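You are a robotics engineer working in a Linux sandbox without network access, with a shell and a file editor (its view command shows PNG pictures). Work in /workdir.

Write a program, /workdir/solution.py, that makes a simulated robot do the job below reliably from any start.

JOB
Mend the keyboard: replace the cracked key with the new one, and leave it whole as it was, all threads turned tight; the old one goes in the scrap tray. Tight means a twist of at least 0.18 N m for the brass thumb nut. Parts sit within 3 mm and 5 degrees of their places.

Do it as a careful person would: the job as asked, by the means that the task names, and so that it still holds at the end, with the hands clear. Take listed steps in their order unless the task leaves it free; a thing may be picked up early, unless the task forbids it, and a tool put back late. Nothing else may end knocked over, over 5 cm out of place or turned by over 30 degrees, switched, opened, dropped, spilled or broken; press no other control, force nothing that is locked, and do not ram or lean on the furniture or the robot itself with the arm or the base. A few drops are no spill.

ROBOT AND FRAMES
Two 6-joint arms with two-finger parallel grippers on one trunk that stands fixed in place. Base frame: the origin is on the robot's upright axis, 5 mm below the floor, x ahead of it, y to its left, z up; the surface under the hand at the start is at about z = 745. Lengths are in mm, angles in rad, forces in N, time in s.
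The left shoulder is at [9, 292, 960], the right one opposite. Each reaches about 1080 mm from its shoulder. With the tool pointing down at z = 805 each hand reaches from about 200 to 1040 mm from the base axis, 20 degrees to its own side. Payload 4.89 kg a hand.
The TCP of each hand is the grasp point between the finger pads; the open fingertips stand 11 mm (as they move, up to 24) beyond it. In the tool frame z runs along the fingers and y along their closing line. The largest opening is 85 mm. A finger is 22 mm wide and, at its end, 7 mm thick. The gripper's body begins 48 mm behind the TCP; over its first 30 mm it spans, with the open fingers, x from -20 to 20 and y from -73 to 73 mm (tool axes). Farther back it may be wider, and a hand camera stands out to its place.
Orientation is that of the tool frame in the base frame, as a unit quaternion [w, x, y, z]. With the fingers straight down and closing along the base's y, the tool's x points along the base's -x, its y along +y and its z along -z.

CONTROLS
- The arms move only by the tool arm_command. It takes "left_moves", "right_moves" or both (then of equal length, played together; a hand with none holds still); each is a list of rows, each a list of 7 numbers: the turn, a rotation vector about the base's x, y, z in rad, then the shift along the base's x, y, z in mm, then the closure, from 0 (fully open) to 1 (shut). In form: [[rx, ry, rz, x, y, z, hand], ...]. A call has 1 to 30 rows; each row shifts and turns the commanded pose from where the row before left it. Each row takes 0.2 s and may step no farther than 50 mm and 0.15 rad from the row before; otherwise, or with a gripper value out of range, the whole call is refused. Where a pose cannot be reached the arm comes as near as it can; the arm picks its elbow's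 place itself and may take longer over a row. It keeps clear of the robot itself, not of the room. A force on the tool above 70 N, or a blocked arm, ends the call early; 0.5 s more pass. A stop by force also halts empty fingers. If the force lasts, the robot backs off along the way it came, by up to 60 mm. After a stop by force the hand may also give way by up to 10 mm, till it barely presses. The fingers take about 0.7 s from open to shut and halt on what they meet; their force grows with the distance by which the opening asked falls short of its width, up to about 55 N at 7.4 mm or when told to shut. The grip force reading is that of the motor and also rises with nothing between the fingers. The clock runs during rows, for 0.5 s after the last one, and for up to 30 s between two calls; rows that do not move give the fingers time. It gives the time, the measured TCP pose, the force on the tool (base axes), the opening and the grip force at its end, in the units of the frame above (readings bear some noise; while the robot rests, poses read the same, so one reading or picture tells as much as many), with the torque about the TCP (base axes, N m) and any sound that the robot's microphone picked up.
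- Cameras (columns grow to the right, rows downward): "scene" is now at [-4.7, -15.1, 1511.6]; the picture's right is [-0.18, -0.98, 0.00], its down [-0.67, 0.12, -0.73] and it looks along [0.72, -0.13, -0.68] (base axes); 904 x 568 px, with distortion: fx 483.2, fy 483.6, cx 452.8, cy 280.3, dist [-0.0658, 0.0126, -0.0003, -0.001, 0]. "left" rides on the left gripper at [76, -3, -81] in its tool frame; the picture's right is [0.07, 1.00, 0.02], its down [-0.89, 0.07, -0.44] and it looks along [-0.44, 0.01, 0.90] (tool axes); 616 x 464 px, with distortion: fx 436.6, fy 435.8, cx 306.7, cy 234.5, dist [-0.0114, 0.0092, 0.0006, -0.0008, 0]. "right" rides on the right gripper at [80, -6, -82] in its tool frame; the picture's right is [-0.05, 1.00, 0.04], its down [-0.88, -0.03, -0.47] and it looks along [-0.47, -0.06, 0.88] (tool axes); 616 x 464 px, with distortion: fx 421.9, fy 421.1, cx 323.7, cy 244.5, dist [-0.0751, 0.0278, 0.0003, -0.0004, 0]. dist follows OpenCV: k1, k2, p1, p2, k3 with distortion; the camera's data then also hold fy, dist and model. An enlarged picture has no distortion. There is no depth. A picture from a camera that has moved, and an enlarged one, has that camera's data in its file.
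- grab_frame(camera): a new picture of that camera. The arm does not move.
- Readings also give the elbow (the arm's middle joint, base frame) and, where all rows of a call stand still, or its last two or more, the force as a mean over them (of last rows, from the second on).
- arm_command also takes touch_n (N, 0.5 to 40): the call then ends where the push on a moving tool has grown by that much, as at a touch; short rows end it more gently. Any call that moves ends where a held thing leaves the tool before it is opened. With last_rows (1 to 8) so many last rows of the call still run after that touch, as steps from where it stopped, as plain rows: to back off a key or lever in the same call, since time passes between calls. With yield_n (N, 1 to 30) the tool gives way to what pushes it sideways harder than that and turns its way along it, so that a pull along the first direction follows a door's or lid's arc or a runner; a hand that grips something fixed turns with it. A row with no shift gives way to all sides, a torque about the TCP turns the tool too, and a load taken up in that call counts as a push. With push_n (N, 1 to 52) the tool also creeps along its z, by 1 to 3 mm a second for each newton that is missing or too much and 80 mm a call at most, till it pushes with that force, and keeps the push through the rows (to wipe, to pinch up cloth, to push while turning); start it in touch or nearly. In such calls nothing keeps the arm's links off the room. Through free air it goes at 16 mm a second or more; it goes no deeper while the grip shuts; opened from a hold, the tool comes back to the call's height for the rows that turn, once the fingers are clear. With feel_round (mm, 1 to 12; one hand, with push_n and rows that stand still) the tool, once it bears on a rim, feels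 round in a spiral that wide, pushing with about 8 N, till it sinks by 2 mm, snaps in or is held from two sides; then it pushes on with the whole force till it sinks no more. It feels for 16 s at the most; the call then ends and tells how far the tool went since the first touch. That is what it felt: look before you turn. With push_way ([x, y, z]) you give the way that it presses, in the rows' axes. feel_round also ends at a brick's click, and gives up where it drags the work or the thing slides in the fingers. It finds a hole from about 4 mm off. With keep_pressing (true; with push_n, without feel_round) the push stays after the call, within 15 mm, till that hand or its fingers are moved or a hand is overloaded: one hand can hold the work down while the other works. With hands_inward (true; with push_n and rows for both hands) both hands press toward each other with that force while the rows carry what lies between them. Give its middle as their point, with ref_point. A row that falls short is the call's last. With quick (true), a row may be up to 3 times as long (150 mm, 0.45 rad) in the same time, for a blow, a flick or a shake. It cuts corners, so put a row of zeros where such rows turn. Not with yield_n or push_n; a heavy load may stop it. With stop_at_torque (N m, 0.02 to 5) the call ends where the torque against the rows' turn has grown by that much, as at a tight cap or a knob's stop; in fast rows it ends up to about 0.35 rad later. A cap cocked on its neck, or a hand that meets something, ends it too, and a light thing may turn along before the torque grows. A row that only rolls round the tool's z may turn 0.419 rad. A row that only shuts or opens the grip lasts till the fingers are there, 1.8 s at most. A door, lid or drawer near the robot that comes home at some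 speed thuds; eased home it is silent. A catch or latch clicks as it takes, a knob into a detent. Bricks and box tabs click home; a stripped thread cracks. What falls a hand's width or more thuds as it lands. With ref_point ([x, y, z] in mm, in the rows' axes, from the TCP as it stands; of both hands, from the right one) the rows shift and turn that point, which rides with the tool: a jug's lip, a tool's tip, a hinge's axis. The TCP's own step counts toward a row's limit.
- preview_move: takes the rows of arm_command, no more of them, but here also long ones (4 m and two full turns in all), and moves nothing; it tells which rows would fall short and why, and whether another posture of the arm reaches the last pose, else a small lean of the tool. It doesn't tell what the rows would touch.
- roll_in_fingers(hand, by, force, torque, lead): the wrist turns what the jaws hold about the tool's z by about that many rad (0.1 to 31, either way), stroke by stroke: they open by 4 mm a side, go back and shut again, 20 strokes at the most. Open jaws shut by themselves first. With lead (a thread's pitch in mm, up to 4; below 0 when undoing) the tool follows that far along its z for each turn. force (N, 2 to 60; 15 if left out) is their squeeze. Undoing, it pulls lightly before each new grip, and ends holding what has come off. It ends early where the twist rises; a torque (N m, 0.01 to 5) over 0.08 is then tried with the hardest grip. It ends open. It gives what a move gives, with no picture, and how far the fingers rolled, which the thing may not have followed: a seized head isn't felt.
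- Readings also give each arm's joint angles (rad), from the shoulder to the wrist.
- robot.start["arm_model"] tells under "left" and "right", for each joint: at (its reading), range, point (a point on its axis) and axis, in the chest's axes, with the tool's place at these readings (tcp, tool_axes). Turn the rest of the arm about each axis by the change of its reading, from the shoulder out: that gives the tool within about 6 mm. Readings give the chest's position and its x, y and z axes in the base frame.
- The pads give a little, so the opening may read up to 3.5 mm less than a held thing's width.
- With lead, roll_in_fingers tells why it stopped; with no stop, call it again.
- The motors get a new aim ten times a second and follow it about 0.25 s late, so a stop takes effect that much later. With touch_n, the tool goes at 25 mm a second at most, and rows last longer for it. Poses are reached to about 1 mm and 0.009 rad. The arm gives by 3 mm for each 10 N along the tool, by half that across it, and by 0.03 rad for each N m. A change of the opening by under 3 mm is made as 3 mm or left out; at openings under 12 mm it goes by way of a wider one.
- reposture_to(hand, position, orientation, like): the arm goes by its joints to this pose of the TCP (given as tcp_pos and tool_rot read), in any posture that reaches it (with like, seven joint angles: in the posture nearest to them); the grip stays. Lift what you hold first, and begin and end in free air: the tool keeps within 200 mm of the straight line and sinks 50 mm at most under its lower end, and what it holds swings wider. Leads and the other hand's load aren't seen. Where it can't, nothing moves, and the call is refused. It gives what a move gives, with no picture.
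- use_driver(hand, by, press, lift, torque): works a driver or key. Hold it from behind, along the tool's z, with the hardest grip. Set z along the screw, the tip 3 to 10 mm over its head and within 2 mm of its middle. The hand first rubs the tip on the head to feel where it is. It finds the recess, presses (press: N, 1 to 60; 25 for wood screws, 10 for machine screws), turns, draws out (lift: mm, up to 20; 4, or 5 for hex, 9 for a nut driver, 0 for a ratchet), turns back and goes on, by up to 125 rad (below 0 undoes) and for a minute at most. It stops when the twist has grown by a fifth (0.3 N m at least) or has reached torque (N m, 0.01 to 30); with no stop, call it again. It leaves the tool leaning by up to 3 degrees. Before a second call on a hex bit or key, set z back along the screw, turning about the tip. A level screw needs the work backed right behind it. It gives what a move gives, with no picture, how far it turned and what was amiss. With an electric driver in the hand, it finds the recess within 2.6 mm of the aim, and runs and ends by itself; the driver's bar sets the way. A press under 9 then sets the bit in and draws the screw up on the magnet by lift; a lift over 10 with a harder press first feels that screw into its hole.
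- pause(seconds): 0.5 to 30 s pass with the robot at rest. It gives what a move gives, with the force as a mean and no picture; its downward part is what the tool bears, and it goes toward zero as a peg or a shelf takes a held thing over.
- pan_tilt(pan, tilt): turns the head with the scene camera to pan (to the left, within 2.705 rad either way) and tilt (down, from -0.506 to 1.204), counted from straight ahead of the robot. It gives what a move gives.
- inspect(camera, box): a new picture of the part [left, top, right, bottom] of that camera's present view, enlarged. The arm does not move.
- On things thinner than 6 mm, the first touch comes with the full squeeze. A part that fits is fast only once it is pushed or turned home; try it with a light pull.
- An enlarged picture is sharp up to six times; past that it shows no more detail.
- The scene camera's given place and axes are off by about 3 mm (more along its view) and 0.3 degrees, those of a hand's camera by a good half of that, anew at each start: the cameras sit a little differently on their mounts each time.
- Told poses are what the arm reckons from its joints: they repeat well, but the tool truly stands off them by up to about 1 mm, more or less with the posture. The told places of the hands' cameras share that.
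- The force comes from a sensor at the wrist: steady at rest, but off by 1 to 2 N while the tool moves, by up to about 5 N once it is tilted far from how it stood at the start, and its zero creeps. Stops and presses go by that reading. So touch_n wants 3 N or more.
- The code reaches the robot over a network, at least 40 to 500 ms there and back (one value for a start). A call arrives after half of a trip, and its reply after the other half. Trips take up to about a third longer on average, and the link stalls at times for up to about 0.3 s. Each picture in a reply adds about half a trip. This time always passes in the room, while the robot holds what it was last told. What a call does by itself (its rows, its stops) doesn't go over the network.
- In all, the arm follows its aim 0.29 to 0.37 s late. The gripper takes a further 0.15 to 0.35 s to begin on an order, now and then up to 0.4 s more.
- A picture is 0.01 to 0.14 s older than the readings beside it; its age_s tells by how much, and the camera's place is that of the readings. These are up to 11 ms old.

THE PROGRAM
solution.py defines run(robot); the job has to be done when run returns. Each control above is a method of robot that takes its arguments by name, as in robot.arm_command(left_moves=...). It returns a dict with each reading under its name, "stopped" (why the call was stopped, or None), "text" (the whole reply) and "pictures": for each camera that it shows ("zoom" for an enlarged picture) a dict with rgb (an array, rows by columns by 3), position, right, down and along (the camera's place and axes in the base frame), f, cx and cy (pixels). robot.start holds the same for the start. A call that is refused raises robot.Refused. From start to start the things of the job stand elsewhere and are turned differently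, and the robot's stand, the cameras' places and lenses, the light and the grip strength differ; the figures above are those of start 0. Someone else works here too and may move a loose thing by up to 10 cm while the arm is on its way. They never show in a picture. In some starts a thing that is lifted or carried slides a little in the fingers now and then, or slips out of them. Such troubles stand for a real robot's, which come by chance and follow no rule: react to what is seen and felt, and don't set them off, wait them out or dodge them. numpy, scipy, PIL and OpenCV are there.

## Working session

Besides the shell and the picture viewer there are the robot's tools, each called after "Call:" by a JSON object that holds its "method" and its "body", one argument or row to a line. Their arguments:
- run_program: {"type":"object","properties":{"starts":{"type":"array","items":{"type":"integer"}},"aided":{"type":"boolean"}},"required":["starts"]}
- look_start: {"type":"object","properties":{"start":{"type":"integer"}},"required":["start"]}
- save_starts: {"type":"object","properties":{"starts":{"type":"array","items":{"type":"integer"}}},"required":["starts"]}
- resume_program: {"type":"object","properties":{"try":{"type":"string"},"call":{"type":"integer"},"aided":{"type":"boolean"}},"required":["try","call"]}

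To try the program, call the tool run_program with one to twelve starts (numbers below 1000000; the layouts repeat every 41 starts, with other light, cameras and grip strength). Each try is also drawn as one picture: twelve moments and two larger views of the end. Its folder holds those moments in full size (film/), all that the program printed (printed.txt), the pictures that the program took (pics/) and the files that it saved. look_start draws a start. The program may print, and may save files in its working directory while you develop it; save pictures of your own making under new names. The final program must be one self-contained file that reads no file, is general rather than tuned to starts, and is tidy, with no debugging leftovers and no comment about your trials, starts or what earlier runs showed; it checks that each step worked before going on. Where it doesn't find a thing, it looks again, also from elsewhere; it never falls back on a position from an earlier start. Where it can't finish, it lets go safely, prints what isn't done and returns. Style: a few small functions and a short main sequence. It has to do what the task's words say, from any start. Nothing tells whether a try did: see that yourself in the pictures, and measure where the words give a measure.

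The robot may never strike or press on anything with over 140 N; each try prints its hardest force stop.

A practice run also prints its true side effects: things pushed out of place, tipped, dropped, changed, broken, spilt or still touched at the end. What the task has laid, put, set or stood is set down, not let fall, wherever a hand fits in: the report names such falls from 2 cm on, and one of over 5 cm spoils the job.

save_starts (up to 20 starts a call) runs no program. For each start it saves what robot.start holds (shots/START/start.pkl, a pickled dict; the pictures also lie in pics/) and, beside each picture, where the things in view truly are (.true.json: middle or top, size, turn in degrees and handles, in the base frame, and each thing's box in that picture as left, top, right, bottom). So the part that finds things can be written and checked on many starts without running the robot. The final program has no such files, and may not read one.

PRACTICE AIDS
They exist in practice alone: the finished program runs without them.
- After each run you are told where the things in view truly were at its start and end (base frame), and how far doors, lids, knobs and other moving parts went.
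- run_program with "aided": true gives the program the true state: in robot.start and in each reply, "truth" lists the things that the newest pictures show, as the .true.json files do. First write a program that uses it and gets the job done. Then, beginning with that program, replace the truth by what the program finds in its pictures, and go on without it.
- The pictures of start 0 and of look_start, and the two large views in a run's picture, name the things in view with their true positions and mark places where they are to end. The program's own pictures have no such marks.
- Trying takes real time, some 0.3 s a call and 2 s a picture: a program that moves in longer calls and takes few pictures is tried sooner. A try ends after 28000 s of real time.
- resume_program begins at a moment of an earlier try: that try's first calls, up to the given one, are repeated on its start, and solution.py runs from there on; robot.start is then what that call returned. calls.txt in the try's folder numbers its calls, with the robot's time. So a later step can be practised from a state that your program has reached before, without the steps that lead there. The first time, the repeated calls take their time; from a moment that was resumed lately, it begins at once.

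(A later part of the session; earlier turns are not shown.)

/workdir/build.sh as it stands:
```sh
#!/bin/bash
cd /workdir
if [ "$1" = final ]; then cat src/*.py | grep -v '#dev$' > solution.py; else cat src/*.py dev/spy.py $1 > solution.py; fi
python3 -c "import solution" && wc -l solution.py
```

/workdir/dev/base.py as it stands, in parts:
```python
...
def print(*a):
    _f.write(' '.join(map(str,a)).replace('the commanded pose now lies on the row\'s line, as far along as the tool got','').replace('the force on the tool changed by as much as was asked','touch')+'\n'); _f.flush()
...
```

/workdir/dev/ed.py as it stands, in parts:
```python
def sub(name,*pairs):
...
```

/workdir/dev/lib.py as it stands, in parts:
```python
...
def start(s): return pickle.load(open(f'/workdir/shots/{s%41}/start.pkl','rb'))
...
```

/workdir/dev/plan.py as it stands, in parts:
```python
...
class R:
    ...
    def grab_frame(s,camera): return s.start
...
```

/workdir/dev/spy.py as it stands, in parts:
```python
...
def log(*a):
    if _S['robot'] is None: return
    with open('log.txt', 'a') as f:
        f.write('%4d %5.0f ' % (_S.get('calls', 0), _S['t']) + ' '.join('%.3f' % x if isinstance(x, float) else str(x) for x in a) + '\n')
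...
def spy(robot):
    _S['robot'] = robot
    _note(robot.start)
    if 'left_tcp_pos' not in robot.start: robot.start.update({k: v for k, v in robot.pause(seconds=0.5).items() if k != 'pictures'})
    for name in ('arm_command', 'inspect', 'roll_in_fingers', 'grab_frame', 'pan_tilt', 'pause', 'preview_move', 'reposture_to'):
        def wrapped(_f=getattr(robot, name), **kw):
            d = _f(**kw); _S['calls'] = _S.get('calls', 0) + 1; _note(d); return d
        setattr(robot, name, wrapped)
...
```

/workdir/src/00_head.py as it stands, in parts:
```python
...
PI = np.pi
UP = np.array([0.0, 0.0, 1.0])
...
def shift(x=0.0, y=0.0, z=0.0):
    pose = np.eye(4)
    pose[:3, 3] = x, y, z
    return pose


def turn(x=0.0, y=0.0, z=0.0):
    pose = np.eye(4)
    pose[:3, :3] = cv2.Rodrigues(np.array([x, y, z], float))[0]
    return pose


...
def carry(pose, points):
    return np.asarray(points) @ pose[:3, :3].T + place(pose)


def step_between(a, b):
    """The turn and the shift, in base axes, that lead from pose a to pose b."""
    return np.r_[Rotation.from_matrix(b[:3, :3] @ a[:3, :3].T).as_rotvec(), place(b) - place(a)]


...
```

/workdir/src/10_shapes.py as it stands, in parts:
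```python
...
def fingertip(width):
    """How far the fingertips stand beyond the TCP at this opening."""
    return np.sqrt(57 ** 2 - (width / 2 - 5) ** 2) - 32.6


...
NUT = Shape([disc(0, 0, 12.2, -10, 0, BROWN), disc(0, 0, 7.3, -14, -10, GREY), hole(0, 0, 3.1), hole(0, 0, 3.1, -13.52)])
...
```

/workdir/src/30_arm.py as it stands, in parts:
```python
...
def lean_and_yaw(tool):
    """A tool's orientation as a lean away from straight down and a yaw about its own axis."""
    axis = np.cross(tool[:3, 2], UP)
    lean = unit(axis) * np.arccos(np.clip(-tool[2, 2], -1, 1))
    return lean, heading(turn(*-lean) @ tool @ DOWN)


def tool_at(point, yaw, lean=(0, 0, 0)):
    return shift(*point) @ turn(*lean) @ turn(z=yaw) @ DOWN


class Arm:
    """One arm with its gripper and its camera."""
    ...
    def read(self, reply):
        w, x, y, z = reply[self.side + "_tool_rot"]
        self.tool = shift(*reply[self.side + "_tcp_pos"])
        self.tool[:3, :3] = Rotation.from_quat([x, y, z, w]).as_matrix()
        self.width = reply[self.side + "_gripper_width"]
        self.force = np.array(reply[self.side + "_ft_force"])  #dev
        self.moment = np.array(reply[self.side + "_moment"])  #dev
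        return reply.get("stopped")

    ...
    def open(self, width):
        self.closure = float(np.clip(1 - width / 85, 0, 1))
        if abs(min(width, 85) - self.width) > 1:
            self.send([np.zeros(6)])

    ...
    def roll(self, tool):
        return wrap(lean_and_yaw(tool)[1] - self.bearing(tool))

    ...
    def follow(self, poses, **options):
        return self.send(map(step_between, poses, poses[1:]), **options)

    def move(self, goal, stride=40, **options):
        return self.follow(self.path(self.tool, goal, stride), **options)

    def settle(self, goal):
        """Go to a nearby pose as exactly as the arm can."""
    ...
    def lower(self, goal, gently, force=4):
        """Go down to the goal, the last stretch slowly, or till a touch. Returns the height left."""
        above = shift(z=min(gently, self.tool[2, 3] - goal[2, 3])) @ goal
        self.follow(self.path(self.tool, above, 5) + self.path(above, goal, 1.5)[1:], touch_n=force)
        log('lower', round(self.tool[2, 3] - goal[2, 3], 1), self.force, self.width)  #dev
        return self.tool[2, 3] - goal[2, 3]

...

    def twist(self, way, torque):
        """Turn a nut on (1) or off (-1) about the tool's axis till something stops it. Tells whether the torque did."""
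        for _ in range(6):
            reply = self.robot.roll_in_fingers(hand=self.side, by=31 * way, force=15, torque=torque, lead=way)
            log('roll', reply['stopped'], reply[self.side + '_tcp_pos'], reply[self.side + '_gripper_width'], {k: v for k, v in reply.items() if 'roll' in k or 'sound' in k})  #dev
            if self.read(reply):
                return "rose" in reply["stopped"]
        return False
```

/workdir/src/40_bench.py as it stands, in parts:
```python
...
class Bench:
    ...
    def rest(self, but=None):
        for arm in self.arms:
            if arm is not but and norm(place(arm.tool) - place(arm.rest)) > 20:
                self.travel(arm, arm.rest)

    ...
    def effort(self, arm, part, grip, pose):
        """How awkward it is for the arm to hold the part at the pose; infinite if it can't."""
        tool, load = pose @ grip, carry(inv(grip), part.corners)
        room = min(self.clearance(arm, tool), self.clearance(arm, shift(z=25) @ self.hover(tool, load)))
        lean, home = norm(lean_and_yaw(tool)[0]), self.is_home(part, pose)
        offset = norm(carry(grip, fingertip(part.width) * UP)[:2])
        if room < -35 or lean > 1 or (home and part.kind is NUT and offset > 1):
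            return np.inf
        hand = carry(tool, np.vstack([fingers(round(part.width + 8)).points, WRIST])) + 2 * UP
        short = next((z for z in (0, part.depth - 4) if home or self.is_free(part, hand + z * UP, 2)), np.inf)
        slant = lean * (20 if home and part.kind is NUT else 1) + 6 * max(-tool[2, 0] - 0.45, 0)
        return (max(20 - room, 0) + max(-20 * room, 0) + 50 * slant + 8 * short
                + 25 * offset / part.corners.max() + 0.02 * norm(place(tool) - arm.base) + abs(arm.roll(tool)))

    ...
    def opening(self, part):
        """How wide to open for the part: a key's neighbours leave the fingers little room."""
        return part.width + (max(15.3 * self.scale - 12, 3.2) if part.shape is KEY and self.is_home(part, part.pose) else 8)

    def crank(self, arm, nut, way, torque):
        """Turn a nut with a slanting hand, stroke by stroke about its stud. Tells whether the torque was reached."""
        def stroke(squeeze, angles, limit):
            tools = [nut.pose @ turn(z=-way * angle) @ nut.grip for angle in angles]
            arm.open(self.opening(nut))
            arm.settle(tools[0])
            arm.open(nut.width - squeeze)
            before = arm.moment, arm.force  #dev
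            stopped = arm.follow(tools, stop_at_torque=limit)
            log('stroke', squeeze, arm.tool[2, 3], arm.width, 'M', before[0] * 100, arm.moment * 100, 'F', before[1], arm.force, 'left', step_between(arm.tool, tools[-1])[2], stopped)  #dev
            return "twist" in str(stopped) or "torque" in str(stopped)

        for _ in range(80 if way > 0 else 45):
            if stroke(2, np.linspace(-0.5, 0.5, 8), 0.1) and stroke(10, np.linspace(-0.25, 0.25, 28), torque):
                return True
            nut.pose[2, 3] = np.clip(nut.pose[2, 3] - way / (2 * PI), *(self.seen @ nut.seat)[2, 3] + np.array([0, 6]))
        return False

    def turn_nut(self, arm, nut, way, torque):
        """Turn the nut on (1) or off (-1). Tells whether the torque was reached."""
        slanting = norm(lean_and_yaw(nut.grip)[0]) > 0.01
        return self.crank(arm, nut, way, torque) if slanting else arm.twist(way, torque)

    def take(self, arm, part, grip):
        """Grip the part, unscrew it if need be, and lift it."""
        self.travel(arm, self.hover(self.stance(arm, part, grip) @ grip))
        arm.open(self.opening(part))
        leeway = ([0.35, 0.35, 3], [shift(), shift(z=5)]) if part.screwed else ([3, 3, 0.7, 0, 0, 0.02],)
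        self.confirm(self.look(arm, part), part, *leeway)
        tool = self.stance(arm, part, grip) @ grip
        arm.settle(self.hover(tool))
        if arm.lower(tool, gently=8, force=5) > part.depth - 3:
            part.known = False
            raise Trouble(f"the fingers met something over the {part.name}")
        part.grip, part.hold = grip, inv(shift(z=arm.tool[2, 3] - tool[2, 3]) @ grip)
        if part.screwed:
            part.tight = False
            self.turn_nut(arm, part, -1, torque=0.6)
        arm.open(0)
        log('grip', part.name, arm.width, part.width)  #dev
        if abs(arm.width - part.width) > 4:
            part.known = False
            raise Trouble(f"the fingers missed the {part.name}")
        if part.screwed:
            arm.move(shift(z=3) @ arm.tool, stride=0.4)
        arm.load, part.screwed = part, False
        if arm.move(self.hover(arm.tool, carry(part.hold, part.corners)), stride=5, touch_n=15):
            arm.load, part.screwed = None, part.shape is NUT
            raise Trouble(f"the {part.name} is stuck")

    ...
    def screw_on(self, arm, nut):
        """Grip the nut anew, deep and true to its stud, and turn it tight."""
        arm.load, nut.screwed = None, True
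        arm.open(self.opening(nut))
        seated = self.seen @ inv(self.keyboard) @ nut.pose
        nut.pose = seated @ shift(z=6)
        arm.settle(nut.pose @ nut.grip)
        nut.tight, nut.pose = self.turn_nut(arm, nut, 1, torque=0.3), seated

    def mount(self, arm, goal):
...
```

```bash
cd /workdir && cat > /tmp/t.py <<'E'
def run(robot):
    spy(robot)
    if 'arm_model' not in robot.start: robot.start['arm_model']={'left':{'point':[[60,420,0]]},'right':{'point':[[60,-420,0]]}}
    def nut(y):
        return min((t for t in robot.grab_frame(camera='scene')['truth'] if 'nut' in t['name']),key=lambda t:abs(t['centre'][1]-y))
    print(nut(0))
    for side,y,p in ('left',180,0),('right',-14,0.15):
        arm=Arm(robot,side); t=nut(y)
        top=shift(*t['centre'])@shift(z=6.8)
        g=turn(z=PI/4*(p>0))@tool_at([0,0,11*p-11.7],0,[0,-p,0])@shift(z=-fingertip(23.5))
        arm.move(shift(z=60)@top@g); arm.open(32); arm.settle(shift(z=30)@top@g); arm.lower(top@g,8)
        for limit in .1,.14,.18,.22,.26,.3,.35,.4,.5,.6,.7,.8,1.0,1.2,1.5:
            arm.open(32); arm.settle(top@turn(z=.2)@g); m0=arm.moment; arm.open(0); m1=arm.moment; a=arm.tool
            d=robot.arm_command(**{side+'_moves':[[0,0,-0.012,0,0,0,1]]*30},stop_at_torque=limit); arm.read(d)
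            print(side,limit,'pre %.2f post %.2f'%((m1-m0)[2],(arm.moment-m0)[2]),'hand %.1f'%np.degrees(step_between(a,arm.tool)[2]),'yaw',nut(y)['yaw'],str(d['stopped'])[:18],{k:v for k,v in d.items() if 'sound' in k})
        arm.open(32); arm.move(shift(z=60)@arm.tool); arm.move(arm.rest)
E
./build.sh /tmp/t.py
```

```text
1216 solution.py
```

Call:
{"method": "resume_program", "body": {
  "try": "040_start27",
  "call": 671,
  "aided": true
}}

```text
start 27: the program ran to its end; ended at 2506 s after 182 calls; force stops 0; side effects: none; picture: runs/042_start27/film.png
truly, at the start (base frame, mm): c piano key middle [834.0, 152.0, 776.0], turned -90.0 degrees; c sharp piano key middle [859.0, 143.0, 776.0], turned -90.0 degrees; new key middle [807.0, -93.0, 757.0], turned -102.0 degrees; d sharp piano key middle [859.0, 115.0, 776.0], turned -90.0 degrees; e piano key middle [834.0, 106.0, 776.0], turned -90.0 degrees; f piano key middle [833.0, 84.0, 776.0], turned -90.0 degrees; f sharp piano key middle [858.0, 75.0, 776.0], turned -90.0 degrees; g piano key middle [833.0, 61.0, 776.0], turned -90.0 degrees; g sharp piano key middle [858.0, 49.0, 776.0], turned -90.0 degrees; a piano key middle [833.0, 38.0, 776.0], turned -90.0 degrees; a sharp piano key middle [858.0, 23.0, 776.0], turned -90.0 degrees; b piano key middle [833.0, 15.0, 776.0], turned -90.0 degrees; key stop rail middle [907.0, 83.0, 790.0], turned -90.0 degrees; name board middle [816.0, 84.0, 806.0], turned -90.0 degrees; brass thumb nut middle [908.0, 180.0, 803.0], turned -90.0 degrees; brass thumb nut middle [906.0, -14.0, 803.0], turned -90.0 degrees
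truly, at the end (base frame, mm): c piano key middle [834.0, 152.0, 776.0], turned -90.0 degrees; c sharp piano key middle [859.0, 143.0, 776.0], turned -90.0 degrees; new key middle [833.0, 129.0, 776.0], turned -91.0 degrees; d sharp piano key middle [859.0, 115.0, 776.0], turned -90.0 degrees; e piano key middle [834.0, 106.0, 776.0], turned -90.0 degrees; f piano key middle [833.0, 84.0, 776.0], turned -90.0 degrees; f sharp piano key middle [858.0, 75.0, 776.0], turned -90.0 degrees; g piano key middle [833.0, 61.0, 776.0], turned -90.0 degrees; g sharp piano key middle [858.0, 49.0, 776.0], turned -90.0 degrees; a piano key middle [833.0, 38.0, 776.0], turned -90.0 degrees; a sharp piano key middle [858.0, 23.0, 776.0], turned -90.0 degrees; b piano key middle [833.0, 15.0, 776.0], turned -90.0 degrees; key stop rail middle [907.0, 83.0, 790.0], turned -91.0 degrees; name board middle [815.0, 84.0, 806.0], turned -90.0 degrees; brass thumb nut middle [908.0, 180.0, 803.0], turned -103.0 degrees; brass thumb nut middle [906.0, -14.0, 803.0], turned 93.0 degrees
{'name': 'brass thumb nut', 'centre': [906.0, -14.0, 803.0], 'size': [23.0, 23.0, 14.0], 'yaw': 106.0, 'tilt': 0, 'foot_top_z': [796.0, 810.0]}
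left 0.1 pre -0.03 post -0.14 hand -0.3 yaw -79.0 stopped in row 3 ( {}
left 0.14 pre -0.02 post -0.11 hand -1.5 yaw -80.0 stopped in row 4 ( {}
left 0.18 pre -0.05 post -0.17 hand -1.3 yaw -81.0 stopped in row 4 ( {}
left 0.22 pre -0.07 post 0.02 hand -2.6 yaw -83.0 stopped in row 6 ( {}
left 0.26 pre -0.04 post -0.08 hand -6.0 yaw -85.0 stopped in row 11  {}
left 0.3 pre -0.08 post -0.04 hand -8.7 yaw -87.0 stopped in row 16  {}
left 0.35 pre 0.02 post -0.24 hand -12.3 yaw -90.0 stopped in row 21  {}
left 0.4 pre -0.13 post -0.21 hand -15.5 yaw -92.0 stopped in row 26  {}
left 0.5 pre 0.00 post 0.41 hand -19.5 yaw -96.0 None {}
left 0.6 pre -0.01 post 0.32 hand -19.9 yaw -97.0 None {}
left 0.7 pre 0.03 post 0.26 hand -20.2 yaw -99.0 None {}
left 0.8 pre 0.04 post 0.21 hand -20.4 yaw -100.0 None {}
left 1.0 pre 0.08 post 0.16 hand -20.1 yaw -101.0 None {}
left 1.2 pre -0.02 post 0.13 hand -20.7 yaw -102.0 None {}
left 1.5 pre 0.03 post 0.05 hand -20.8 yaw -104.0 None {}
right 0.1 pre -0.01 post -0.09 hand -0.6 yaw 106.0 stopped in row 3 ( {}
right 0.14 pre -0.03 post -0.22 hand -0.4 yaw 106.0 stopped in row 3 ( {}
right 0.18 pre -0.05 post -0.21 hand -0.7 yaw 107.0 stopped in row 4 ( {}
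right 0.22 pre 0.04 post -0.02 hand -8.5 yaw 107.0 stopped in row 14  {}
right 0.26 pre -0.03 post -0.14 hand -9.7 yaw 106.0 stopped in row 16  {}
right 0.3 pre -0.03 post 0.00 hand -11.0 yaw 106.0 stopped in row 18  {}
right 0.35 pre -0.07 post 0.03 hand -13.7 yaw 105.0 stopped in row 22  {}
right 0.4 pre 0.04 post -0.07 hand -14.7 yaw 103.0 stopped in row 25  {}
right 0.5 pre 0.03 post 0.49 hand -19.9 yaw 100.0 None {}
right 0.6 pre 0.02 post 0.40 hand -20.0 yaw 99.0 None {}
right 0.7 pre 0.09 post 0.34 hand -20.1 yaw 97.0 None {}
right 0.8 pre 0.13 post 0.32 hand -19.9 yaw 96.0 None {}
right 1.0 pre -0.02 post 0.20 hand -20.5 yaw 95.0 None {}
right 1.2 pre 0.11 post 0.18 hand -20.1 yaw 94.0 None {}
right 1.5 pre -0.02 post 0.16 hand -20.7 yaw 93.0 None {}
```

```bash
cd /workdir && cat > /tmp/t.py <<'E'
def run(robot):
    spy(robot)
    if 'arm_model' not in robot.start: robot.start['arm_model']={'left':{'point':[[60,420,0]]},'right':{'point':[[60,-420,0]]}}
    def nut(y):
        return min((t for t in robot.grab_frame(camera='scene')['truth'] if 'nut' in t['name']),key=lambda t:abs(t['centre'][1]-y))
    side,y,p='left',180,0
    arm=Arm(robot,side); t=nut(y)
    top=shift(*t['centre'])@shift(z=6.8)
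    g=tool_at([0,0,11*p-11.7],0,[0,-p,0])@shift(z=-fingertip(23.5))
    arm.move(shift(z=60)@top@g); arm.open(32); arm.settle(shift(z=30)@top@g); arm.lower(top@g,8); m0=arm.moment
    st=lambda tag: print(tag,'hand %.1f'%np.degrees(lean_and_yaw(arm.tool)[1]),'nut',nut(y)['yaw']-t['yaw'],'w',arm.width,'M %.2f'%(arm.moment-m0)[2])
    for k in range(2):
        st('open'); arm.open(0); st('shut')
        for j in range(7):
            d=robot.arm_command(left_moves=[[0,0,-0.012,0,0,0,1]]*5); arm.read(d); st('  turn')
        print(d['text'][:900] if k else '')
        arm.open(32); st('opened'); arm.settle(top@g)
    st('open'); arm.open(0); st('shut')
    for j in range(12):
        d=robot.arm_command(left_moves=[[0,0,0.012,0,0,0,1]]*5); arm.read(d); st('  undo')
    arm.open(32); arm.move(shift(z=60)@arm.tool)
E
./build.sh /tmp/t.py
```

```text
1221 solution.py
```

Call:
{"method": "resume_program", "body": {
  "try": "040_start27",
  "call": 671,
  "aided": true
}}

```text
start 27: the program ran to its end; ended at 2167 s after 77 calls; force stops 0; side effects: none; picture: runs/043_start27/film.png
truly, at the start (base frame, mm): c piano key middle [834.0, 152.0, 776.0], turned -90.0 degrees; c sharp piano key middle [859.0, 143.0, 776.0], turned -90.0 degrees; new key middle [807.0, -93.0, 757.0], turned -102.0 degrees; d sharp piano key middle [859.0, 115.0, 776.0], turned -90.0 degrees; e piano key middle [834.0, 106.0, 776.0], turned -90.0 degrees; f piano key middle [833.0, 84.0, 776.0], turned -90.0 degrees; f sharp piano key middle [858.0, 75.0, 776.0], turned -90.0 degrees; g piano key middle [833.0, 61.0, 776.0], turned -90.0 degrees; g sharp piano key middle [858.0, 49.0, 776.0], turned -90.0 degrees; a piano key middle [833.0, 38.0, 776.0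], turned -90.0 degrees; a sharp piano key middle [858.0, 23.0, 776.0], turned -90.0 degrees; b piano key middle [833.0, 15.0, 776.0], turned -90.0 degrees; key stop rail middle [907.0, 83.0, 790.0], turned -90.0 degrees; name board middle [816.0, 84.0, 806.0], turned -90.0 degrees; brass thumb nut middle [908.0, 180.0, 803.0], turned -90.0 degrees; brass thumb nut middle [906.0, -14.0, 803.0], turned -90.0 degrees
truly, at the end (base frame, mm): c piano key middle [834.0, 152.0, 776.0], turned -90.0 degrees; c sharp piano key middle [859.0, 143.0, 776.0], turned -90.0 degrees; new key middle [833.0, 129.0, 776.0], turned -91.0 degrees; d sharp piano key middle [859.0, 115.0, 776.0], turned -90.0 degrees; e piano key middle [834.0, 106.0, 776.0], turned -90.0 degrees; f piano key middle [833.0, 84.0, 776.0], turned -90.0 degrees; f sharp piano key middle [858.0, 75.0, 776.0], turned -90.0 degrees; g piano key middle [833.0, 61.0, 776.0], turned -90.0 degrees; g sharp piano key middle [858.0, 49.0, 776.0], turned -90.0 degrees; a piano key middle [833.0, 38.0, 776.0], turned -90.0 degrees; a sharp piano key middle [858.0, 23.0, 776.0], turned -90.0 degrees; b piano key middle [833.0, 15.0, 776.0], turned -90.0 degrees; key stop rail middle [907.0, 83.0, 790.0], turned -91.0 degrees; name board middle [815.0, 84.0, 806.0], turned -90.0 degrees; brass thumb nut middle [908.0, 180.0, 803.0], turned -82.0 degrees; brass thumb nut middle [906.0, -14.0, 803.0], turned 106.0 degrees
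open hand -0.0 nut 0.0 w 32.0 M 0.00
shut hand 0.0 nut 0.0 w 23.9 M 0.01
  turn hand -3.2 nut -3.0 w 23.9 M 0.18
  turn hand -6.5 nut -6.0 w 23.9 M 0.17
  turn hand -9.9 nut -9.0 w 23.9 M 0.27
  turn hand -13.4 nut -11.0 w 23.9 M 0.23
  turn hand -17.0 nut -12.0 w 23.9 M 0.29
  turn hand -20.5 nut -12.0 w 23.9 M 0.20
  turn hand -23.9 nut -12.0 w 23.9 M 0.17

opened hand -24.2 nut -12.0 w 31.5 M 0.00
open hand -0.0 nut -12.0 w 31.5 M 0.00
shut hand -0.1 nut -12.0 w 23.7 M 0.04
  turn hand -2.9 nut -13.0 w 23.7 M 0.28
  turn hand -6.2 nut -15.0 w 23.7 M 0.31
  turn hand -9.6 nut -17.0 w 23.7 M 0.32
  turn hand -13.1 nut -20.0 w 23.7 M 0.34
  turn hand -16.4 nut -21.0 w 23.9 M 0.34
  turn hand -20.0 nut -22.0 w 23.9 M 0.31
  turn hand -23.5 nut -22.0 w 23.9 M 0.25
time: 2124.6
left_tcp_pos: [907.8, 180.4, 821.9]
left_tool_rot: [0.0, 0.204, 0.979, 0.001]
left_ft_force: [-0.4, -0.1, -0.4]
left_moment: [-0.23, 0.03, 0.24]
left_gripper_width: 23.9
left_gripper_force: 47.8
left_joint angles: [0.124, 1.138, 0.0, 0.625, 1.763, 1.573, -0.286]
left_elbow: [442.0, 365.9, 1138.1]
right_tcp_pos: [430.5, -470.7, 1199.6]
right_tool_rot: [-0.001, -0.002, 1.0, 0.0]
right_ft_force: [0.3, -1.9, 1.4]
right_moment: [0.27, 0.06, 0.0]
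right_gripper_width: 31.5
right_gripper_force: 0.1
right_joint angles: [-0.501, -0.321, 0.0, 1.689, 1.367, 1.573, -0.506]
right_elbow: [-53.9, -349.1, 1363.0]
left joints allow a turn about the tool's z of: [2.618, -3.316]
chest position: [0.0, 0.1, 960.0]
chest axes: [[1.0, 0.0, 0.0], [0.0, 1.0, 0.0], [0.0, 0.0, 1.0]]
head pan, tilt: [-0.119, 0.756]
opened hand -24.2 nut -22.0 w 32.0 M 0.00
open hand 0.1 nut -22.0 w 32.0 M 0.00
shut hand 0.1 nut -22.0 w 23.9 M -0.07
  undo hand 3.1 nut -22.0 w 23.9 M -0.29
  undo hand 6.4 nut -21.0 w 23.9 M -0.22
  undo hand 10.0 nut -20.0 w 23.9 M -0.21
  undo hand 13.6 nut -20.0 w 23.9 M -0.08
  undo hand 17.2 nut -20.0 w 23.7 M -0.09
  undo hand 20.3 nut -20.0 w 23.7 M -0.19
  undo hand 23.5 nut -19.0 w 23.7 M -0.33
  undo hand 27.0 nut -16.0 w 23.7 M -0.34
  undo hand 30.7 nut -13.0 w 23.7 M -0.25
  undo hand 33.8 nut -10.0 w 23.7 M -0.19
  undo hand 37.6 nut -6.0 w 23.7 M -0.19
  undo hand 41.1 nut -3.0 w 23.7 M -0.12
```

```bash
cd /workdir && cat > /tmp/e.py <<'E'
exec(open('/workdir/dev/ed.py').read())
sub('40',
('    def crank(self','    def take(self'),
'''    def stroke(self, arm, nut, way, steps):
        """Bring the open hand to the start of a stroke about the nut's stud. Returns the stroke's poses."""
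        tools = [nut.pose @ turn(z=way * angle) @ nut.grip for angle in np.linspace(0.5, -0.5, steps + 1)]
        arm.open(self.opening(nut))
        arm.settle(tools[0])
        return tools

    def spin(self, arm, nut, way, torque):
        """Run the nut on (1) or off (-1): an upright hand rolls it, a slanting one swings round the stud."""
        if norm(lean_and_yaw(nut.grip)[0]) < 0.01:
            return arm.roll_nut(way, torque)
        for _ in range(45):
            tools = self.stroke(arm, nut, way, 7)
            arm.open(0)
            if arm.follow(tools, stop_at_torque=torque):
                break
            log('stroke', arm.tool[2, 3], arm.width, arm.twist, arm.force)  #dev
            nut.pose[2, 3] = np.clip(nut.pose[2, 3] - way / (2 * PI), *(self.seen @ nut.seat)[2, 3] + np.array([1, 6]))

    def tighten(self, arm, nut):
        """Turn the seated nut on in small steps. Returns the greatest twist (N m) that it bore at rest."""
        tools, twists = self.stroke(arm, nut, 1, 25), [0]
        zero = arm.twist
        arm.open(0)
        for step in zip(tools, tools[1:]):
            if twists[-1] > 0.3 or arm.follow(step):
                break
            twists.append(arm.twist - zero)
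        log('tighten', zero, np.round(100 * np.array(twists)), arm.width, arm.force)  #dev
        return max(twists)

''',
'self.turn_nut(arm, part, -1, torque=0.6)','self.spin(arm, part, -1, torque=0.6)',
'''        nut.tight, nut.pose = self.turn_nut(arm, nut, 1, torque=0.3), seated
''','''        self.spin(arm, nut, 1, torque=0.25)
        nut.pose = seated @ shift(z=1.5)
        nut.tight, nut.pose = self.tighten(arm, nut) > 0.2, seated
''',
'(home and part.kind is NUT and offset > 1)','(on_stud and (offset > 1 or abs(arm.roll(tool)) > 2.4))',
'''        offset = norm(carry(grip, fingertip(part.width) * UP)[:2])
''','''        offset, on_stud = norm(carry(grip, fingertip(part.width) * UP)[:2]), home and part.kind is NUT
''',
'(20 if home and part.kind is NUT else 1)','(20 if on_stud else 1)')
sub('30',
('    def twist(self',None),
'''    def roll_nut(self, way, torque):
        """Roll a nut on (1) or off (-1) about the tool's axis till something stops it."""
        for _ in range(6):
            reply = self.robot.roll_in_fingers(hand=self.side, by=31 * way, force=15, torque=torque, lead=way)
            log('roll', reply['stopped'], reply[self.side + '_tcp_pos'], reply[self.side + '_gripper_width'], {k: v for k, v in reply.items() if 'roll' in k or 'sound' in k})  #dev
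            if self.read(reply):
                break


''',
'''        self.moment = np.array(reply[self.side + "_moment"])  #dev
''','',
'''        self.width = reply[self.side + "_gripper_width"]
''','''        self.width, self.twist = reply[self.side + "_gripper_width"], reply[self.side + "_moment"][2]
''')
E
python3 /tmp/e.py; ./build.sh; tail -5 src/30_arm.py; head -3 src/40_bench.py
```

```text
1208 solution.py
            log('roll', reply['stopped'], reply[self.side + '_tcp_pos'], reply[self.side + '_gripper_width'], {k: v for k, v in reply.items() if 'roll' in k or 'sound' in k})  #dev
            if self.read(reply):
                break


# ---------------------------------------------------------------- the bench

class Part:
```

Call:
{"method": "run_program", "body": {
  "starts": [27,68,72,500,501,502,503,504],
  "aided": true
}}

```text
start 27: the program ran to its end; ended at 2006 s after 676 calls; force stops 0; side effects: none; picture: runs/044_start27/film.png
truly, at the start (base frame, mm): c piano key middle [834.0, 152.0, 776.0], turned -90.0 degrees; c sharp piano key middle [859.0, 143.0, 776.0], turned -90.0 degrees; new key middle [807.0, -93.0, 757.0], turned -102.0 degrees; d sharp piano key middle [859.0, 115.0, 776.0], turned -90.0 degrees; e piano key middle [834.0, 106.0, 776.0], turned -90.0 degrees; f piano key middle [833.0, 84.0, 776.0], turned -90.0 degrees; f sharp piano key middle [858.0, 75.0, 776.0], turned -90.0 degrees; g piano key middle [833.0, 61.0, 776.0], turned -90.0 degrees; g sharp piano key middle [858.0, 49.0, 776.0], turned -90.0 degrees; a piano key middle [833.0, 38.0, 776.0], turned -90.0 degrees; a sharp piano key middle [858.0, 23.0, 776.0], turned -90.0 degrees; b piano key middle [833.0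, 15.0, 776.0], turned -90.0 degrees; key stop rail middle [907.0, 83.0, 790.0], turned -90.0 degrees; name board middle [816.0, 84.0, 806.0], turned -90.0 degrees; brass thumb nut middle [908.0, 180.0, 803.0], turned -90.0 degrees; brass thumb nut middle [906.0, -14.0, 803.0], turned -90.0 degrees
truly, at the end (base frame, mm): c piano key middle [834.0, 152.0, 776.0], turned -90.0 degrees; c sharp piano key middle [859.0, 143.0, 776.0], turned -90.0 degrees; new key middle [833.0, 129.0, 776.0], turned -90.0 degrees; d sharp piano key middle [859.0, 115.0, 776.0], turned -90.0 degrees; e piano key middle [834.0, 106.0, 776.0], turned -90.0 degrees; f piano key middle [833.0, 84.0, 776.0], turned -90.0 degrees; f sharp piano key middle [858.0, 75.0, 776.0], turned -90.0 degrees; g piano key middle [833.0, 61.0, 776.0], turned -90.0 degrees; g sharp piano key middle [858.0, 49.0, 776.0], turned -90.0 degrees; a piano key middle [833.0, 38.0, 776.0], turned -90.0 degrees; a sharp piano key middle [858.0, 23.0, 776.0], turned -90.0 degrees; b piano key middle [833.0, 15.0, 776.0], turned -90.0 degrees; key stop rail middle [907.0, 82.0, 790.0], turned -91.0 degrees; name board middle [815.0, 83.0, 806.0], turned -91.0 degrees; brass thumb nut middle [908.0, 180.0, 803.0], turned -77.0 degrees; brass thumb nut middle [906.0, -14.0, 803.0], turned 124.0 degrees
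The keyboard is mended.

start 68: the program ran to its end; ended at 1812 s after 674 calls; force stops 0; side effects: none; picture: runs/044_start68/film.png
truly, at the start (base frame, mm): c piano key middle [834.0, 152.0, 776.0], turned -90.0 degrees; c sharp piano key middle [859.0, 143.0, 776.0], turned -90.0 degrees; new key middle [807.0, -93.0, 757.0], turned -102.0 degrees; d sharp piano key middle [859.0, 115.0, 776.0], turned -90.0 degrees; e piano key middle [834.0, 106.0, 776.0], turned -90.0 degrees; f piano key middle [833.0, 84.0, 776.0], turned -90.0 degrees; f sharp piano key middle [858.0, 75.0, 776.0], turned -90.0 degrees; g piano key middle [833.0, 61.0, 776.0], turned -90.0 degrees; g sharp piano key middle [858.0, 49.0, 776.0], turned -90.0 degrees; a piano key middle [833.0, 38.0, 776.0], turned -90.0 degrees; a sharp piano key middle [858.0, 23.0, 776.0], turned -90.0 degrees; b piano key middle [833.0, 15.0, 776.0], turned -90.0 degrees; key stop rail middle [907.0, 83.0, 790.0], turned -90.0 degrees; name board middle [816.0, 84.0, 806.0], turned -90.0 degrees; brass thumb nut middle [908.0, 180.0, 803.0], turned -90.0 degrees; brass thumb nut middle [906.0, -14.0, 803.0], turned -90.0 degrees
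truly, at the end (base frame, mm): c piano key middle [834.0, 152.0, 776.0], turned -90.0 degrees; c sharp piano key middle [859.0, 143.0, 776.0], turned -90.0 degrees; new key middle [833.0, 129.0, 776.0], turned -91.0 degrees; d sharp piano key middle [859.0, 115.0, 776.0], turned -90.0 degrees; e piano key middle [834.0, 106.0, 776.0], turned -90.0 degrees; f piano key middle [833.0, 84.0, 776.0], turned -90.0 degrees; f sharp piano key middle [858.0, 75.0, 776.0], turned -90.0 degrees; g piano key middle [833.0, 61.0, 776.0], turned -90.0 degrees; g sharp piano key middle [858.0, 49.0, 776.0], turned -90.0 degrees; a piano key middle [833.0, 38.0, 776.0], turned -90.0 degrees; a sharp piano key middle [858.0, 23.0, 776.0], turned -90.0 degrees; b piano key middle [833.0, 15.0, 776.0], turned -90.0 degrees; key stop rail middle [906.0, 83.0, 790.0], turned -90.0 degrees; name board middle [815.0, 83.0, 806.0], turned -90.0 degrees; brass thumb nut middle [908.0, 180.0, 803.0], turned -83.0 degrees; brass thumb nut middle [906.0, -14.0, 803.0], turned 136.0 degrees
The keyboard is mended.

start 72: the program ran to its end; ended at 1801 s after 369 calls; force stops 0; side effects: none; picture: runs/044_start72/film.png
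truly, at the start (base frame, mm): c piano key middle [910.0, -73.0, 795.0], turned 96.0 degrees; c sharp piano key middle [882.0, -65.0, 795.0], turned 96.0 degrees; new key middle [828.0, 150.0, 765.0], turned -83.0 degrees; d sharp piano key middle [879.0, -36.0, 795.0], turned 96.0 degrees; e piano key middle [905.0, -23.0, 795.0], turned 96.0 degrees; f piano key middle [903.0, 1.0, 795.0], turned 96.0 degrees; f sharp piano key middle [875.0, 7.0, 795.0], turned 96.0 degrees; g piano key middle [900.0, 26.0, 795.0], turned 96.0 degrees; g sharp piano key middle [872.0, 36.0, 795.0], turned 96.0 degrees; a piano key middle [898.0, 50.0, 795.0], turned 96.0 degrees; a sharp piano key middle [869.0, 64.0, 795.0], turned 96.0 degrees; b piano key middle [895.0, 75.0, 795.0], turned 96.0 degrees; key stop rail middle [823.0, -6.0, 811.0], turned 96.0 degrees; name board middle [922.0, 3.0, 828.0], turned 96.0 degrees; brass thumb nut middle [834.0, -111.0, 824.0], turned 96.0 degrees; brass thumb nut middle [813.0, 98.0, 824.0], turned 96.0 degrees
truly, at the end (base frame, mm): c piano key middle [910.0, -73.0, 795.0], turned 96.0 degrees; c sharp piano key middle [882.0, -66.0, 795.0], turned 95.0 degrees; new key middle [907.0, -48.0, 795.0], turned 96.0 degrees; d sharp piano key middle [879.0, -36.0, 795.0], turned 96.0 degrees; e piano key middle [905.0, -23.0, 795.0], turned 96.0 degrees; f piano key middle [903.0, 1.0, 795.0], turned 96.0 degrees; f sharp piano key middle [875.0, 7.0, 795.0], turned 96.0 degrees; g piano key middle [900.0, 26.0, 795.0], turned 96.0 degrees; g sharp piano key middle [872.0, 36.0, 795.0], turned 96.0 degrees; a piano key middle [898.0, 50.0, 795.0], turned 96.0 degrees; a sharp piano key middle [869.0, 64.0, 795.0], turned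 96.0 degrees; b piano key middle [895.0, 75.0, 795.0], turned 96.0 degrees; key stop rail middle [824.0, -6.0, 811.0], turned 96.0 degrees; name board middle [922.0, 3.0, 828.0], turned 96.0 degrees; brass thumb nut middle [834.0, -111.0, 824.0], turned 138.0 degrees; brass thumb nut middle [813.0, 98.0, 824.0], turned 70.0 degrees
The keyboard is mended.

start 500: the program ran to its end; ended at 1587 s after 333 calls; force stops 0; side effects: none; picture: runs/044_start500/film.png
truly, at the start (base frame, mm): c piano key middle [635.0, 215.0, 791.0], turned -102.0 degrees; c sharp piano key middle [657.0, 202.0, 792.0], turned -102.0 degrees; new key middle [690.0, -31.0, 774.0], turned 69.0 degrees; d sharp piano key middle [651.0, 175.0, 792.0], turned -102.0 degrees; e piano key middle [625.0, 172.0, 791.0], turned -102.0 degrees; f piano key middle [621.0, 150.0, 791.0], turned -102.0 degrees; f sharp piano key middle [643.0, 137.0, 792.0], turned -102.0 degrees; g piano key middle [616.0, 128.0, 791.0], turned -102.0 degrees; g sharp piano key middle [638.0, 112.0, 792.0], turned -102.0 degrees; a piano key middle [612.0, 106.0, 791.0], turned -102.0 degrees; a sharp piano key middle [633.0, 87.0, 792.0], turned -102.0 degrees; b piano key middle [607.0, 84.0, 791.0], turned -102.0 degrees; key stop rail middle [691.0, 135.0, 806.0], turned -102.0 degrees; name board middle [604.0, 153.0, 821.0], turned -102.0 degrees; brass thumb nut middle [711.0, 228.0, 818.0], turned -102.0 degrees; brass thumb nut middle [672.0, 41.0, 818.0], turned -102.0 degrees
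truly, at the end (base frame, mm): c piano key middle [635.0, 215.0, 791.0], turned -102.0 degrees; c sharp piano key middle [657.0, 202.0, 792.0], turned -102.0 degrees; new key middle [629.0, 193.0, 791.0], turned -102.0 degrees; d sharp piano key middle [651.0, 175.0, 792.0], turned -102.0 degrees; e piano key middle [625.0, 172.0, 791.0], turned -102.0 degrees; f piano key middle [621.0, 150.0, 791.0], turned -102.0 degrees; f sharp piano key middle [643.0, 137.0, 792.0], turned -102.0 degrees; g piano key middle [616.0, 128.0, 791.0], turned -102.0 degrees; g sharp piano key middle [638.0, 112.0, 792.0], turned -102.0 degrees; a piano key middle [612.0, 106.0, 791.0], turned -102.0 degrees; a sharp piano key middle [633.0, 87.0, 792.0], turned -102.0 degrees; b piano key middle [607.0, 84.0, 791.0], turned -102.0 degrees; key stop rail middle [691.0, 134.0, 806.0], turned -102.0 degrees; name board middle [604.0, 154.0, 821.0], turned -102.0 degrees; brass thumb nut middle [711.0, 228.0, 818.0], turned 138.0 degrees; brass thumb nut middle [672.0, 41.0, 818.0], turned 126.0 degrees
The keyboard is mended.

start 501: the program ran to its end; ended at 1534 s after 300 calls; force stops 0; side effects: none; picture: runs/044_start501/film.png
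truly, at the start (base frame, mm): c piano key middle [787.0, -243.0, 788.0], turned 80.0 degrees; c sharp piano key middle [762.0, -229.0, 789.0], turned 80.0 degrees; new key middle [693.0, 49.0, 769.0], turned -101.0 degrees; d sharp piano key middle [767.0, -199.0, 789.0], turned 80.0 degrees; e piano key middle [796.0, -193.0, 788.0], turned 80.0 degrees; f piano key middle [800.0, -168.0, 788.0], turned 80.0 degrees; f sharp piano key middle [774.0, -155.0, 789.0], turned 80.0 degrees; g piano key middle [805.0, -143.0, 788.0], turned 80.0 degrees; g sharp piano key middle [779.0, -126.0, 789.0], turned 80.0 degrees; a piano key middle [809.0, -118.0, 788.0], turned 80.0 degrees; a sharp piano key middle [784.0, -97.0, 789.0], turned 80.0 degrees; b piano key middle [813.0, -93.0, 788.0], turned 80.0 degrees; key stop rail middle [720.0, -154.0, 805.0], turned 80.0 degrees; name board middle [820.0, -172.0, 822.0], turned 80.0 degrees; brass thumb nut middle [701.0, -261.0, 819.0], turned 80.0 degrees; brass thumb nut middle [738.0, -48.0, 819.0], turned 80.0 degrees
truly, at the end (base frame, mm): c piano key middle [787.0, -243.0, 788.0], turned 80.0 degrees; c sharp piano key middle [762.0, -229.0, 789.0], turned 80.0 degrees; new key middle [791.0, -218.0, 788.0], turned 80.0 degrees; d sharp piano key middle [767.0, -199.0, 789.0], turned 80.0 degrees; e piano key middle [796.0, -193.0, 788.0], turned 80.0 degrees; f piano key middle [800.0, -168.0, 788.0], turned 80.0 degrees; f sharp piano key middle [774.0, -155.0, 789.0], turned 80.0 degrees; g piano key middle [805.0, -143.0, 788.0], turned 80.0 degrees; g sharp piano key middle [779.0, -126.0, 789.0], turned 80.0 degrees; a piano key middle [809.0, -118.0, 788.0], turned 80.0 degrees; a sharp piano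 key middle [784.0, -97.0, 789.0], turned 80.0 degrees; b piano key middle [813.0, -93.0, 788.0], turned 80.0 degrees; key stop rail middle [720.0, -155.0, 805.0], turned 80.0 degrees; name board middle [820.0, -173.0, 822.0], turned 80.0 degrees; brass thumb nut middle [701.0, -261.0, 819.0], turned 78.0 degrees; brass thumb nut middle [738.0, -48.0, 819.0], turned -130.0 degrees
The keyboard is mended.

start 502: the program ran to its end; ended at 1304 s after 263 calls; force stops 0; side effects: none; picture: runs/044_start502/film.png
truly, at the start (base frame, mm): c piano key middle [521.0, 245.0, 784.0], turned -92.0 degrees; c sharp piano key middle [546.0, 235.0, 784.0], turned -92.0 degrees; new key middle [504.0, -47.0, 766.0], turned -94.0 degrees; d sharp piano key middle [545.0, 208.0, 784.0], turned -92.0 degrees; e piano key middle [519.0, 200.0, 784.0], turned -92.0 degrees; f piano key middle [518.0, 177.0, 784.0], turned -92.0 degrees; f sharp piano key middle [543.0, 168.0, 784.0], turned -92.0 degrees; g piano key middle [518.0, 154.0, 784.0], turned -92.0 degrees; g sharp piano key middle [542.0, 142.0, 784.0], turned -92.0 degrees; a piano key middle [517.0, 132.0, 784.0], turned -92.0 degrees; a sharp piano key middle [541.0, 116.0, 784.0], turned -92.0 degrees; b piano key middle [516.0, 109.0, 784.0], turned -92.0 degrees; key stop rail middle [592.0, 174.0, 798.0], turned -92.0 degrees; name board middle [501.0, 178.0, 814.0], turned -92.0 degrees; brass thumb nut middle [595.0, 271.0, 811.0], turned -92.0 degrees; brass thumb nut middle [588.0, 78.0, 811.0], turned -92.0 degrees
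truly, at the end (base frame, mm): c piano key middle [521.0, 245.0, 784.0], turned -92.0 degrees; c sharp piano key middle [546.0, 235.0, 784.0], turned -92.0 degrees; new key middle [520.0, 222.0, 784.0], turned -92.0 degrees; d sharp piano key middle [545.0, 208.0, 784.0], turned -92.0 degrees; e piano key middle [519.0, 200.0, 784.0], turned -92.0 degrees; f piano key middle [518.0, 177.0, 784.0], turned -92.0 degrees; f sharp piano key middle [543.0, 168.0, 784.0], turned -92.0 degrees; g piano key middle [518.0, 154.0, 784.0], turned -92.0 degrees; g sharp piano key middle [542.0, 142.0, 784.0], turned -92.0 degrees; a piano key middle [517.0, 132.0, 784.0], turned -92.0 degrees; a sharp piano key middle [541.0, 116.0, 784.0], turned -92.0 degrees; b piano key middle [516.0, 109.0, 784.0], turned -92.0 degrees; key stop rail middle [591.0, 175.0, 798.0], turned -92.0 degrees; name board middle [500.0, 177.0, 814.0], turned -92.0 degrees; brass thumb nut middle [595.0, 271.0, 811.0], turned -81.0 degrees; brass thumb nut middle [588.0, 78.0, 811.0], turned -91.0 degrees
The keyboard is mended.

start 503: the program ran to its end; ended at 1343 s after 269 calls; force stops 0; side effects: none; picture: runs/044_start503/film.png
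truly, at the start (base frame, mm): c piano key middle [544.0, 230.0, 779.0], turned -95.0 degrees; c sharp piano key middle [568.0, 218.0, 779.0], turned -95.0 degrees; new key middle [492.0, -41.0, 757.0], turned -97.0 degrees; d sharp piano key middle [566.0, 190.0, 779.0], turned -95.0 degrees; e piano key middle [539.0, 183.0, 779.0], turned -95.0 degrees; f piano key middle [537.0, 160.0, 779.0], turned -95.0 degrees; f sharp piano key middle [562.0, 149.0, 779.0], turned -95.0 degrees; g piano key middle [535.0, 136.0, 779.0], turned -95.0 degrees; g sharp piano key middle [559.0, 122.0, 779.0], turned -95.0 degrees; a piano key middle [533.0, 113.0, 779.0], turned -95.0 degrees; a sharp piano key middle [557.0, 96.0, 779.0], turned -95.0 degrees; b piano key middle [530.0, 90.0, 779.0], turned -95.0 degrees; key stop rail middle [612.0, 153.0, 794.0], turned -95.0 degrees; name board middle [519.0, 161.0, 810.0], turned -95.0 degrees; brass thumb nut middle [622.0, 252.0, 807.0], turned -95.0 degrees; brass thumb nut middle [603.0, 53.0, 807.0], turned -95.0 degrees
truly, at the end (base frame, mm): c piano key middle [544.0, 230.0, 779.0], turned -95.0 degrees; c sharp piano key middle [568.0, 218.0, 779.0], turned -95.0 degrees; new key middle [542.0, 206.0, 779.0], turned -95.0 degrees; d sharp piano key middle [566.0, 190.0, 779.0], turned -95.0 degrees; e piano key middle [539.0, 183.0, 779.0], turned -95.0 degrees; f piano key middle [537.0, 160.0, 779.0], turned -95.0 degrees; f sharp piano key middle [562.0, 149.0, 779.0], turned -95.0 degrees; g piano key middle [535.0, 136.0, 779.0], turned -95.0 degrees; g sharp piano key middle [559.0, 122.0, 779.0], turned -95.0 degrees; a piano key middle [533.0, 113.0, 779.0], turned -95.0 degrees; a sharp piano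 key middle [557.0, 96.0, 779.0], turned -95.0 degrees; b piano key middle [530.0, 90.0, 779.0], turned -95.0 degrees; key stop rail middle [612.0, 153.0, 794.0], turned -96.0 degrees; name board middle [519.0, 161.0, 810.0], turned -95.0 degrees; brass thumb nut middle [622.0, 252.0, 807.0], turned -166.0 degrees; brass thumb nut middle [603.0, 53.0, 807.0], turned -174.0 degrees
The keyboard is mended.

start 504: the program ran to its end; ended at 1892 s after 499 calls; force stops 0; side effects: none; picture: runs/044_start504/film.png
truly, at the start (base frame, mm): c piano key middle [488.0, 198.0, 776.0], turned -76.0 degrees; c sharp piano key middle [514.0, 196.0, 776.0], turned -76.0 degrees; new key middle [532.0, -88.0, 759.0], turned 97.0 degrees; d sharp piano key middle [521.0, 170.0, 776.0], turned -76.0 degrees; e piano key middle [499.0, 156.0, 776.0], turned -76.0 degrees; f piano key middle [505.0, 134.0, 776.0], turned -76.0 degrees; f sharp piano key middle [530.0, 133.0, 776.0], turned -76.0 degrees; g piano key middle [510.0, 113.0, 776.0], turned -76.0 degrees; g sharp piano key middle [537.0, 108.0, 776.0], turned -76.0 degrees; a piano key middle [516.0, 91.0, 776.0], turned -76.0 degrees; a sharp piano key middle [543.0, 84.0, 776.0], turned -76.0 degrees; b piano key middle [521.0, 70.0, 776.0], turned -76.0 degrees; key stop rail middle [574.0, 152.0, 790.0], turned -76.0 degrees; name board middle [488.0, 130.0, 805.0], turned -76.0 degrees; brass thumb nut middle [550.0, 243.0, 802.0], turned -76.0 degrees; brass thumb nut middle [597.0, 61.0, 802.0], turned -76.0 degrees
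truly, at the end (base frame, mm): c piano key middle [488.0, 198.0, 776.0], turned -76.0 degrees; c sharp piano key middle [515.0, 196.0, 776.0], turned -76.0 degrees; new key middle [494.0, 177.0, 776.0], turned -76.0 degrees; d sharp piano key middle [521.0, 170.0, 776.0], turned -76.0 degrees; e piano key middle [499.0, 156.0, 776.0], turned -76.0 degrees; f piano key middle [505.0, 134.0, 776.0], turned -76.0 degrees; f sharp piano key middle [530.0, 133.0, 776.0], turned -76.0 degrees; g piano key middle [510.0, 113.0, 776.0], turned -76.0 degrees; g sharp piano key middle [537.0, 108.0, 776.0], turned -76.0 degrees; a piano key middle [516.0, 91.0, 776.0], turned -76.0 degrees; a sharp piano key middle [543.0, 84.0, 776.0], turned -76.0 degrees; b piano key middle [521.0, 70.0, 776.0], turned -76.0 degrees; key stop rail middle [573.0, 151.0, 790.0], turned -76.0 degrees; name board middle [488.0, 130.0, 805.0], turned -76.0 degrees; brass thumb nut middle [550.0, 243.0, 802.0], turned 156.0 degrees; brass thumb nut middle [597.0, 61.0, 802.0], turned -39.0 degrees
The keyboard is mended.
```

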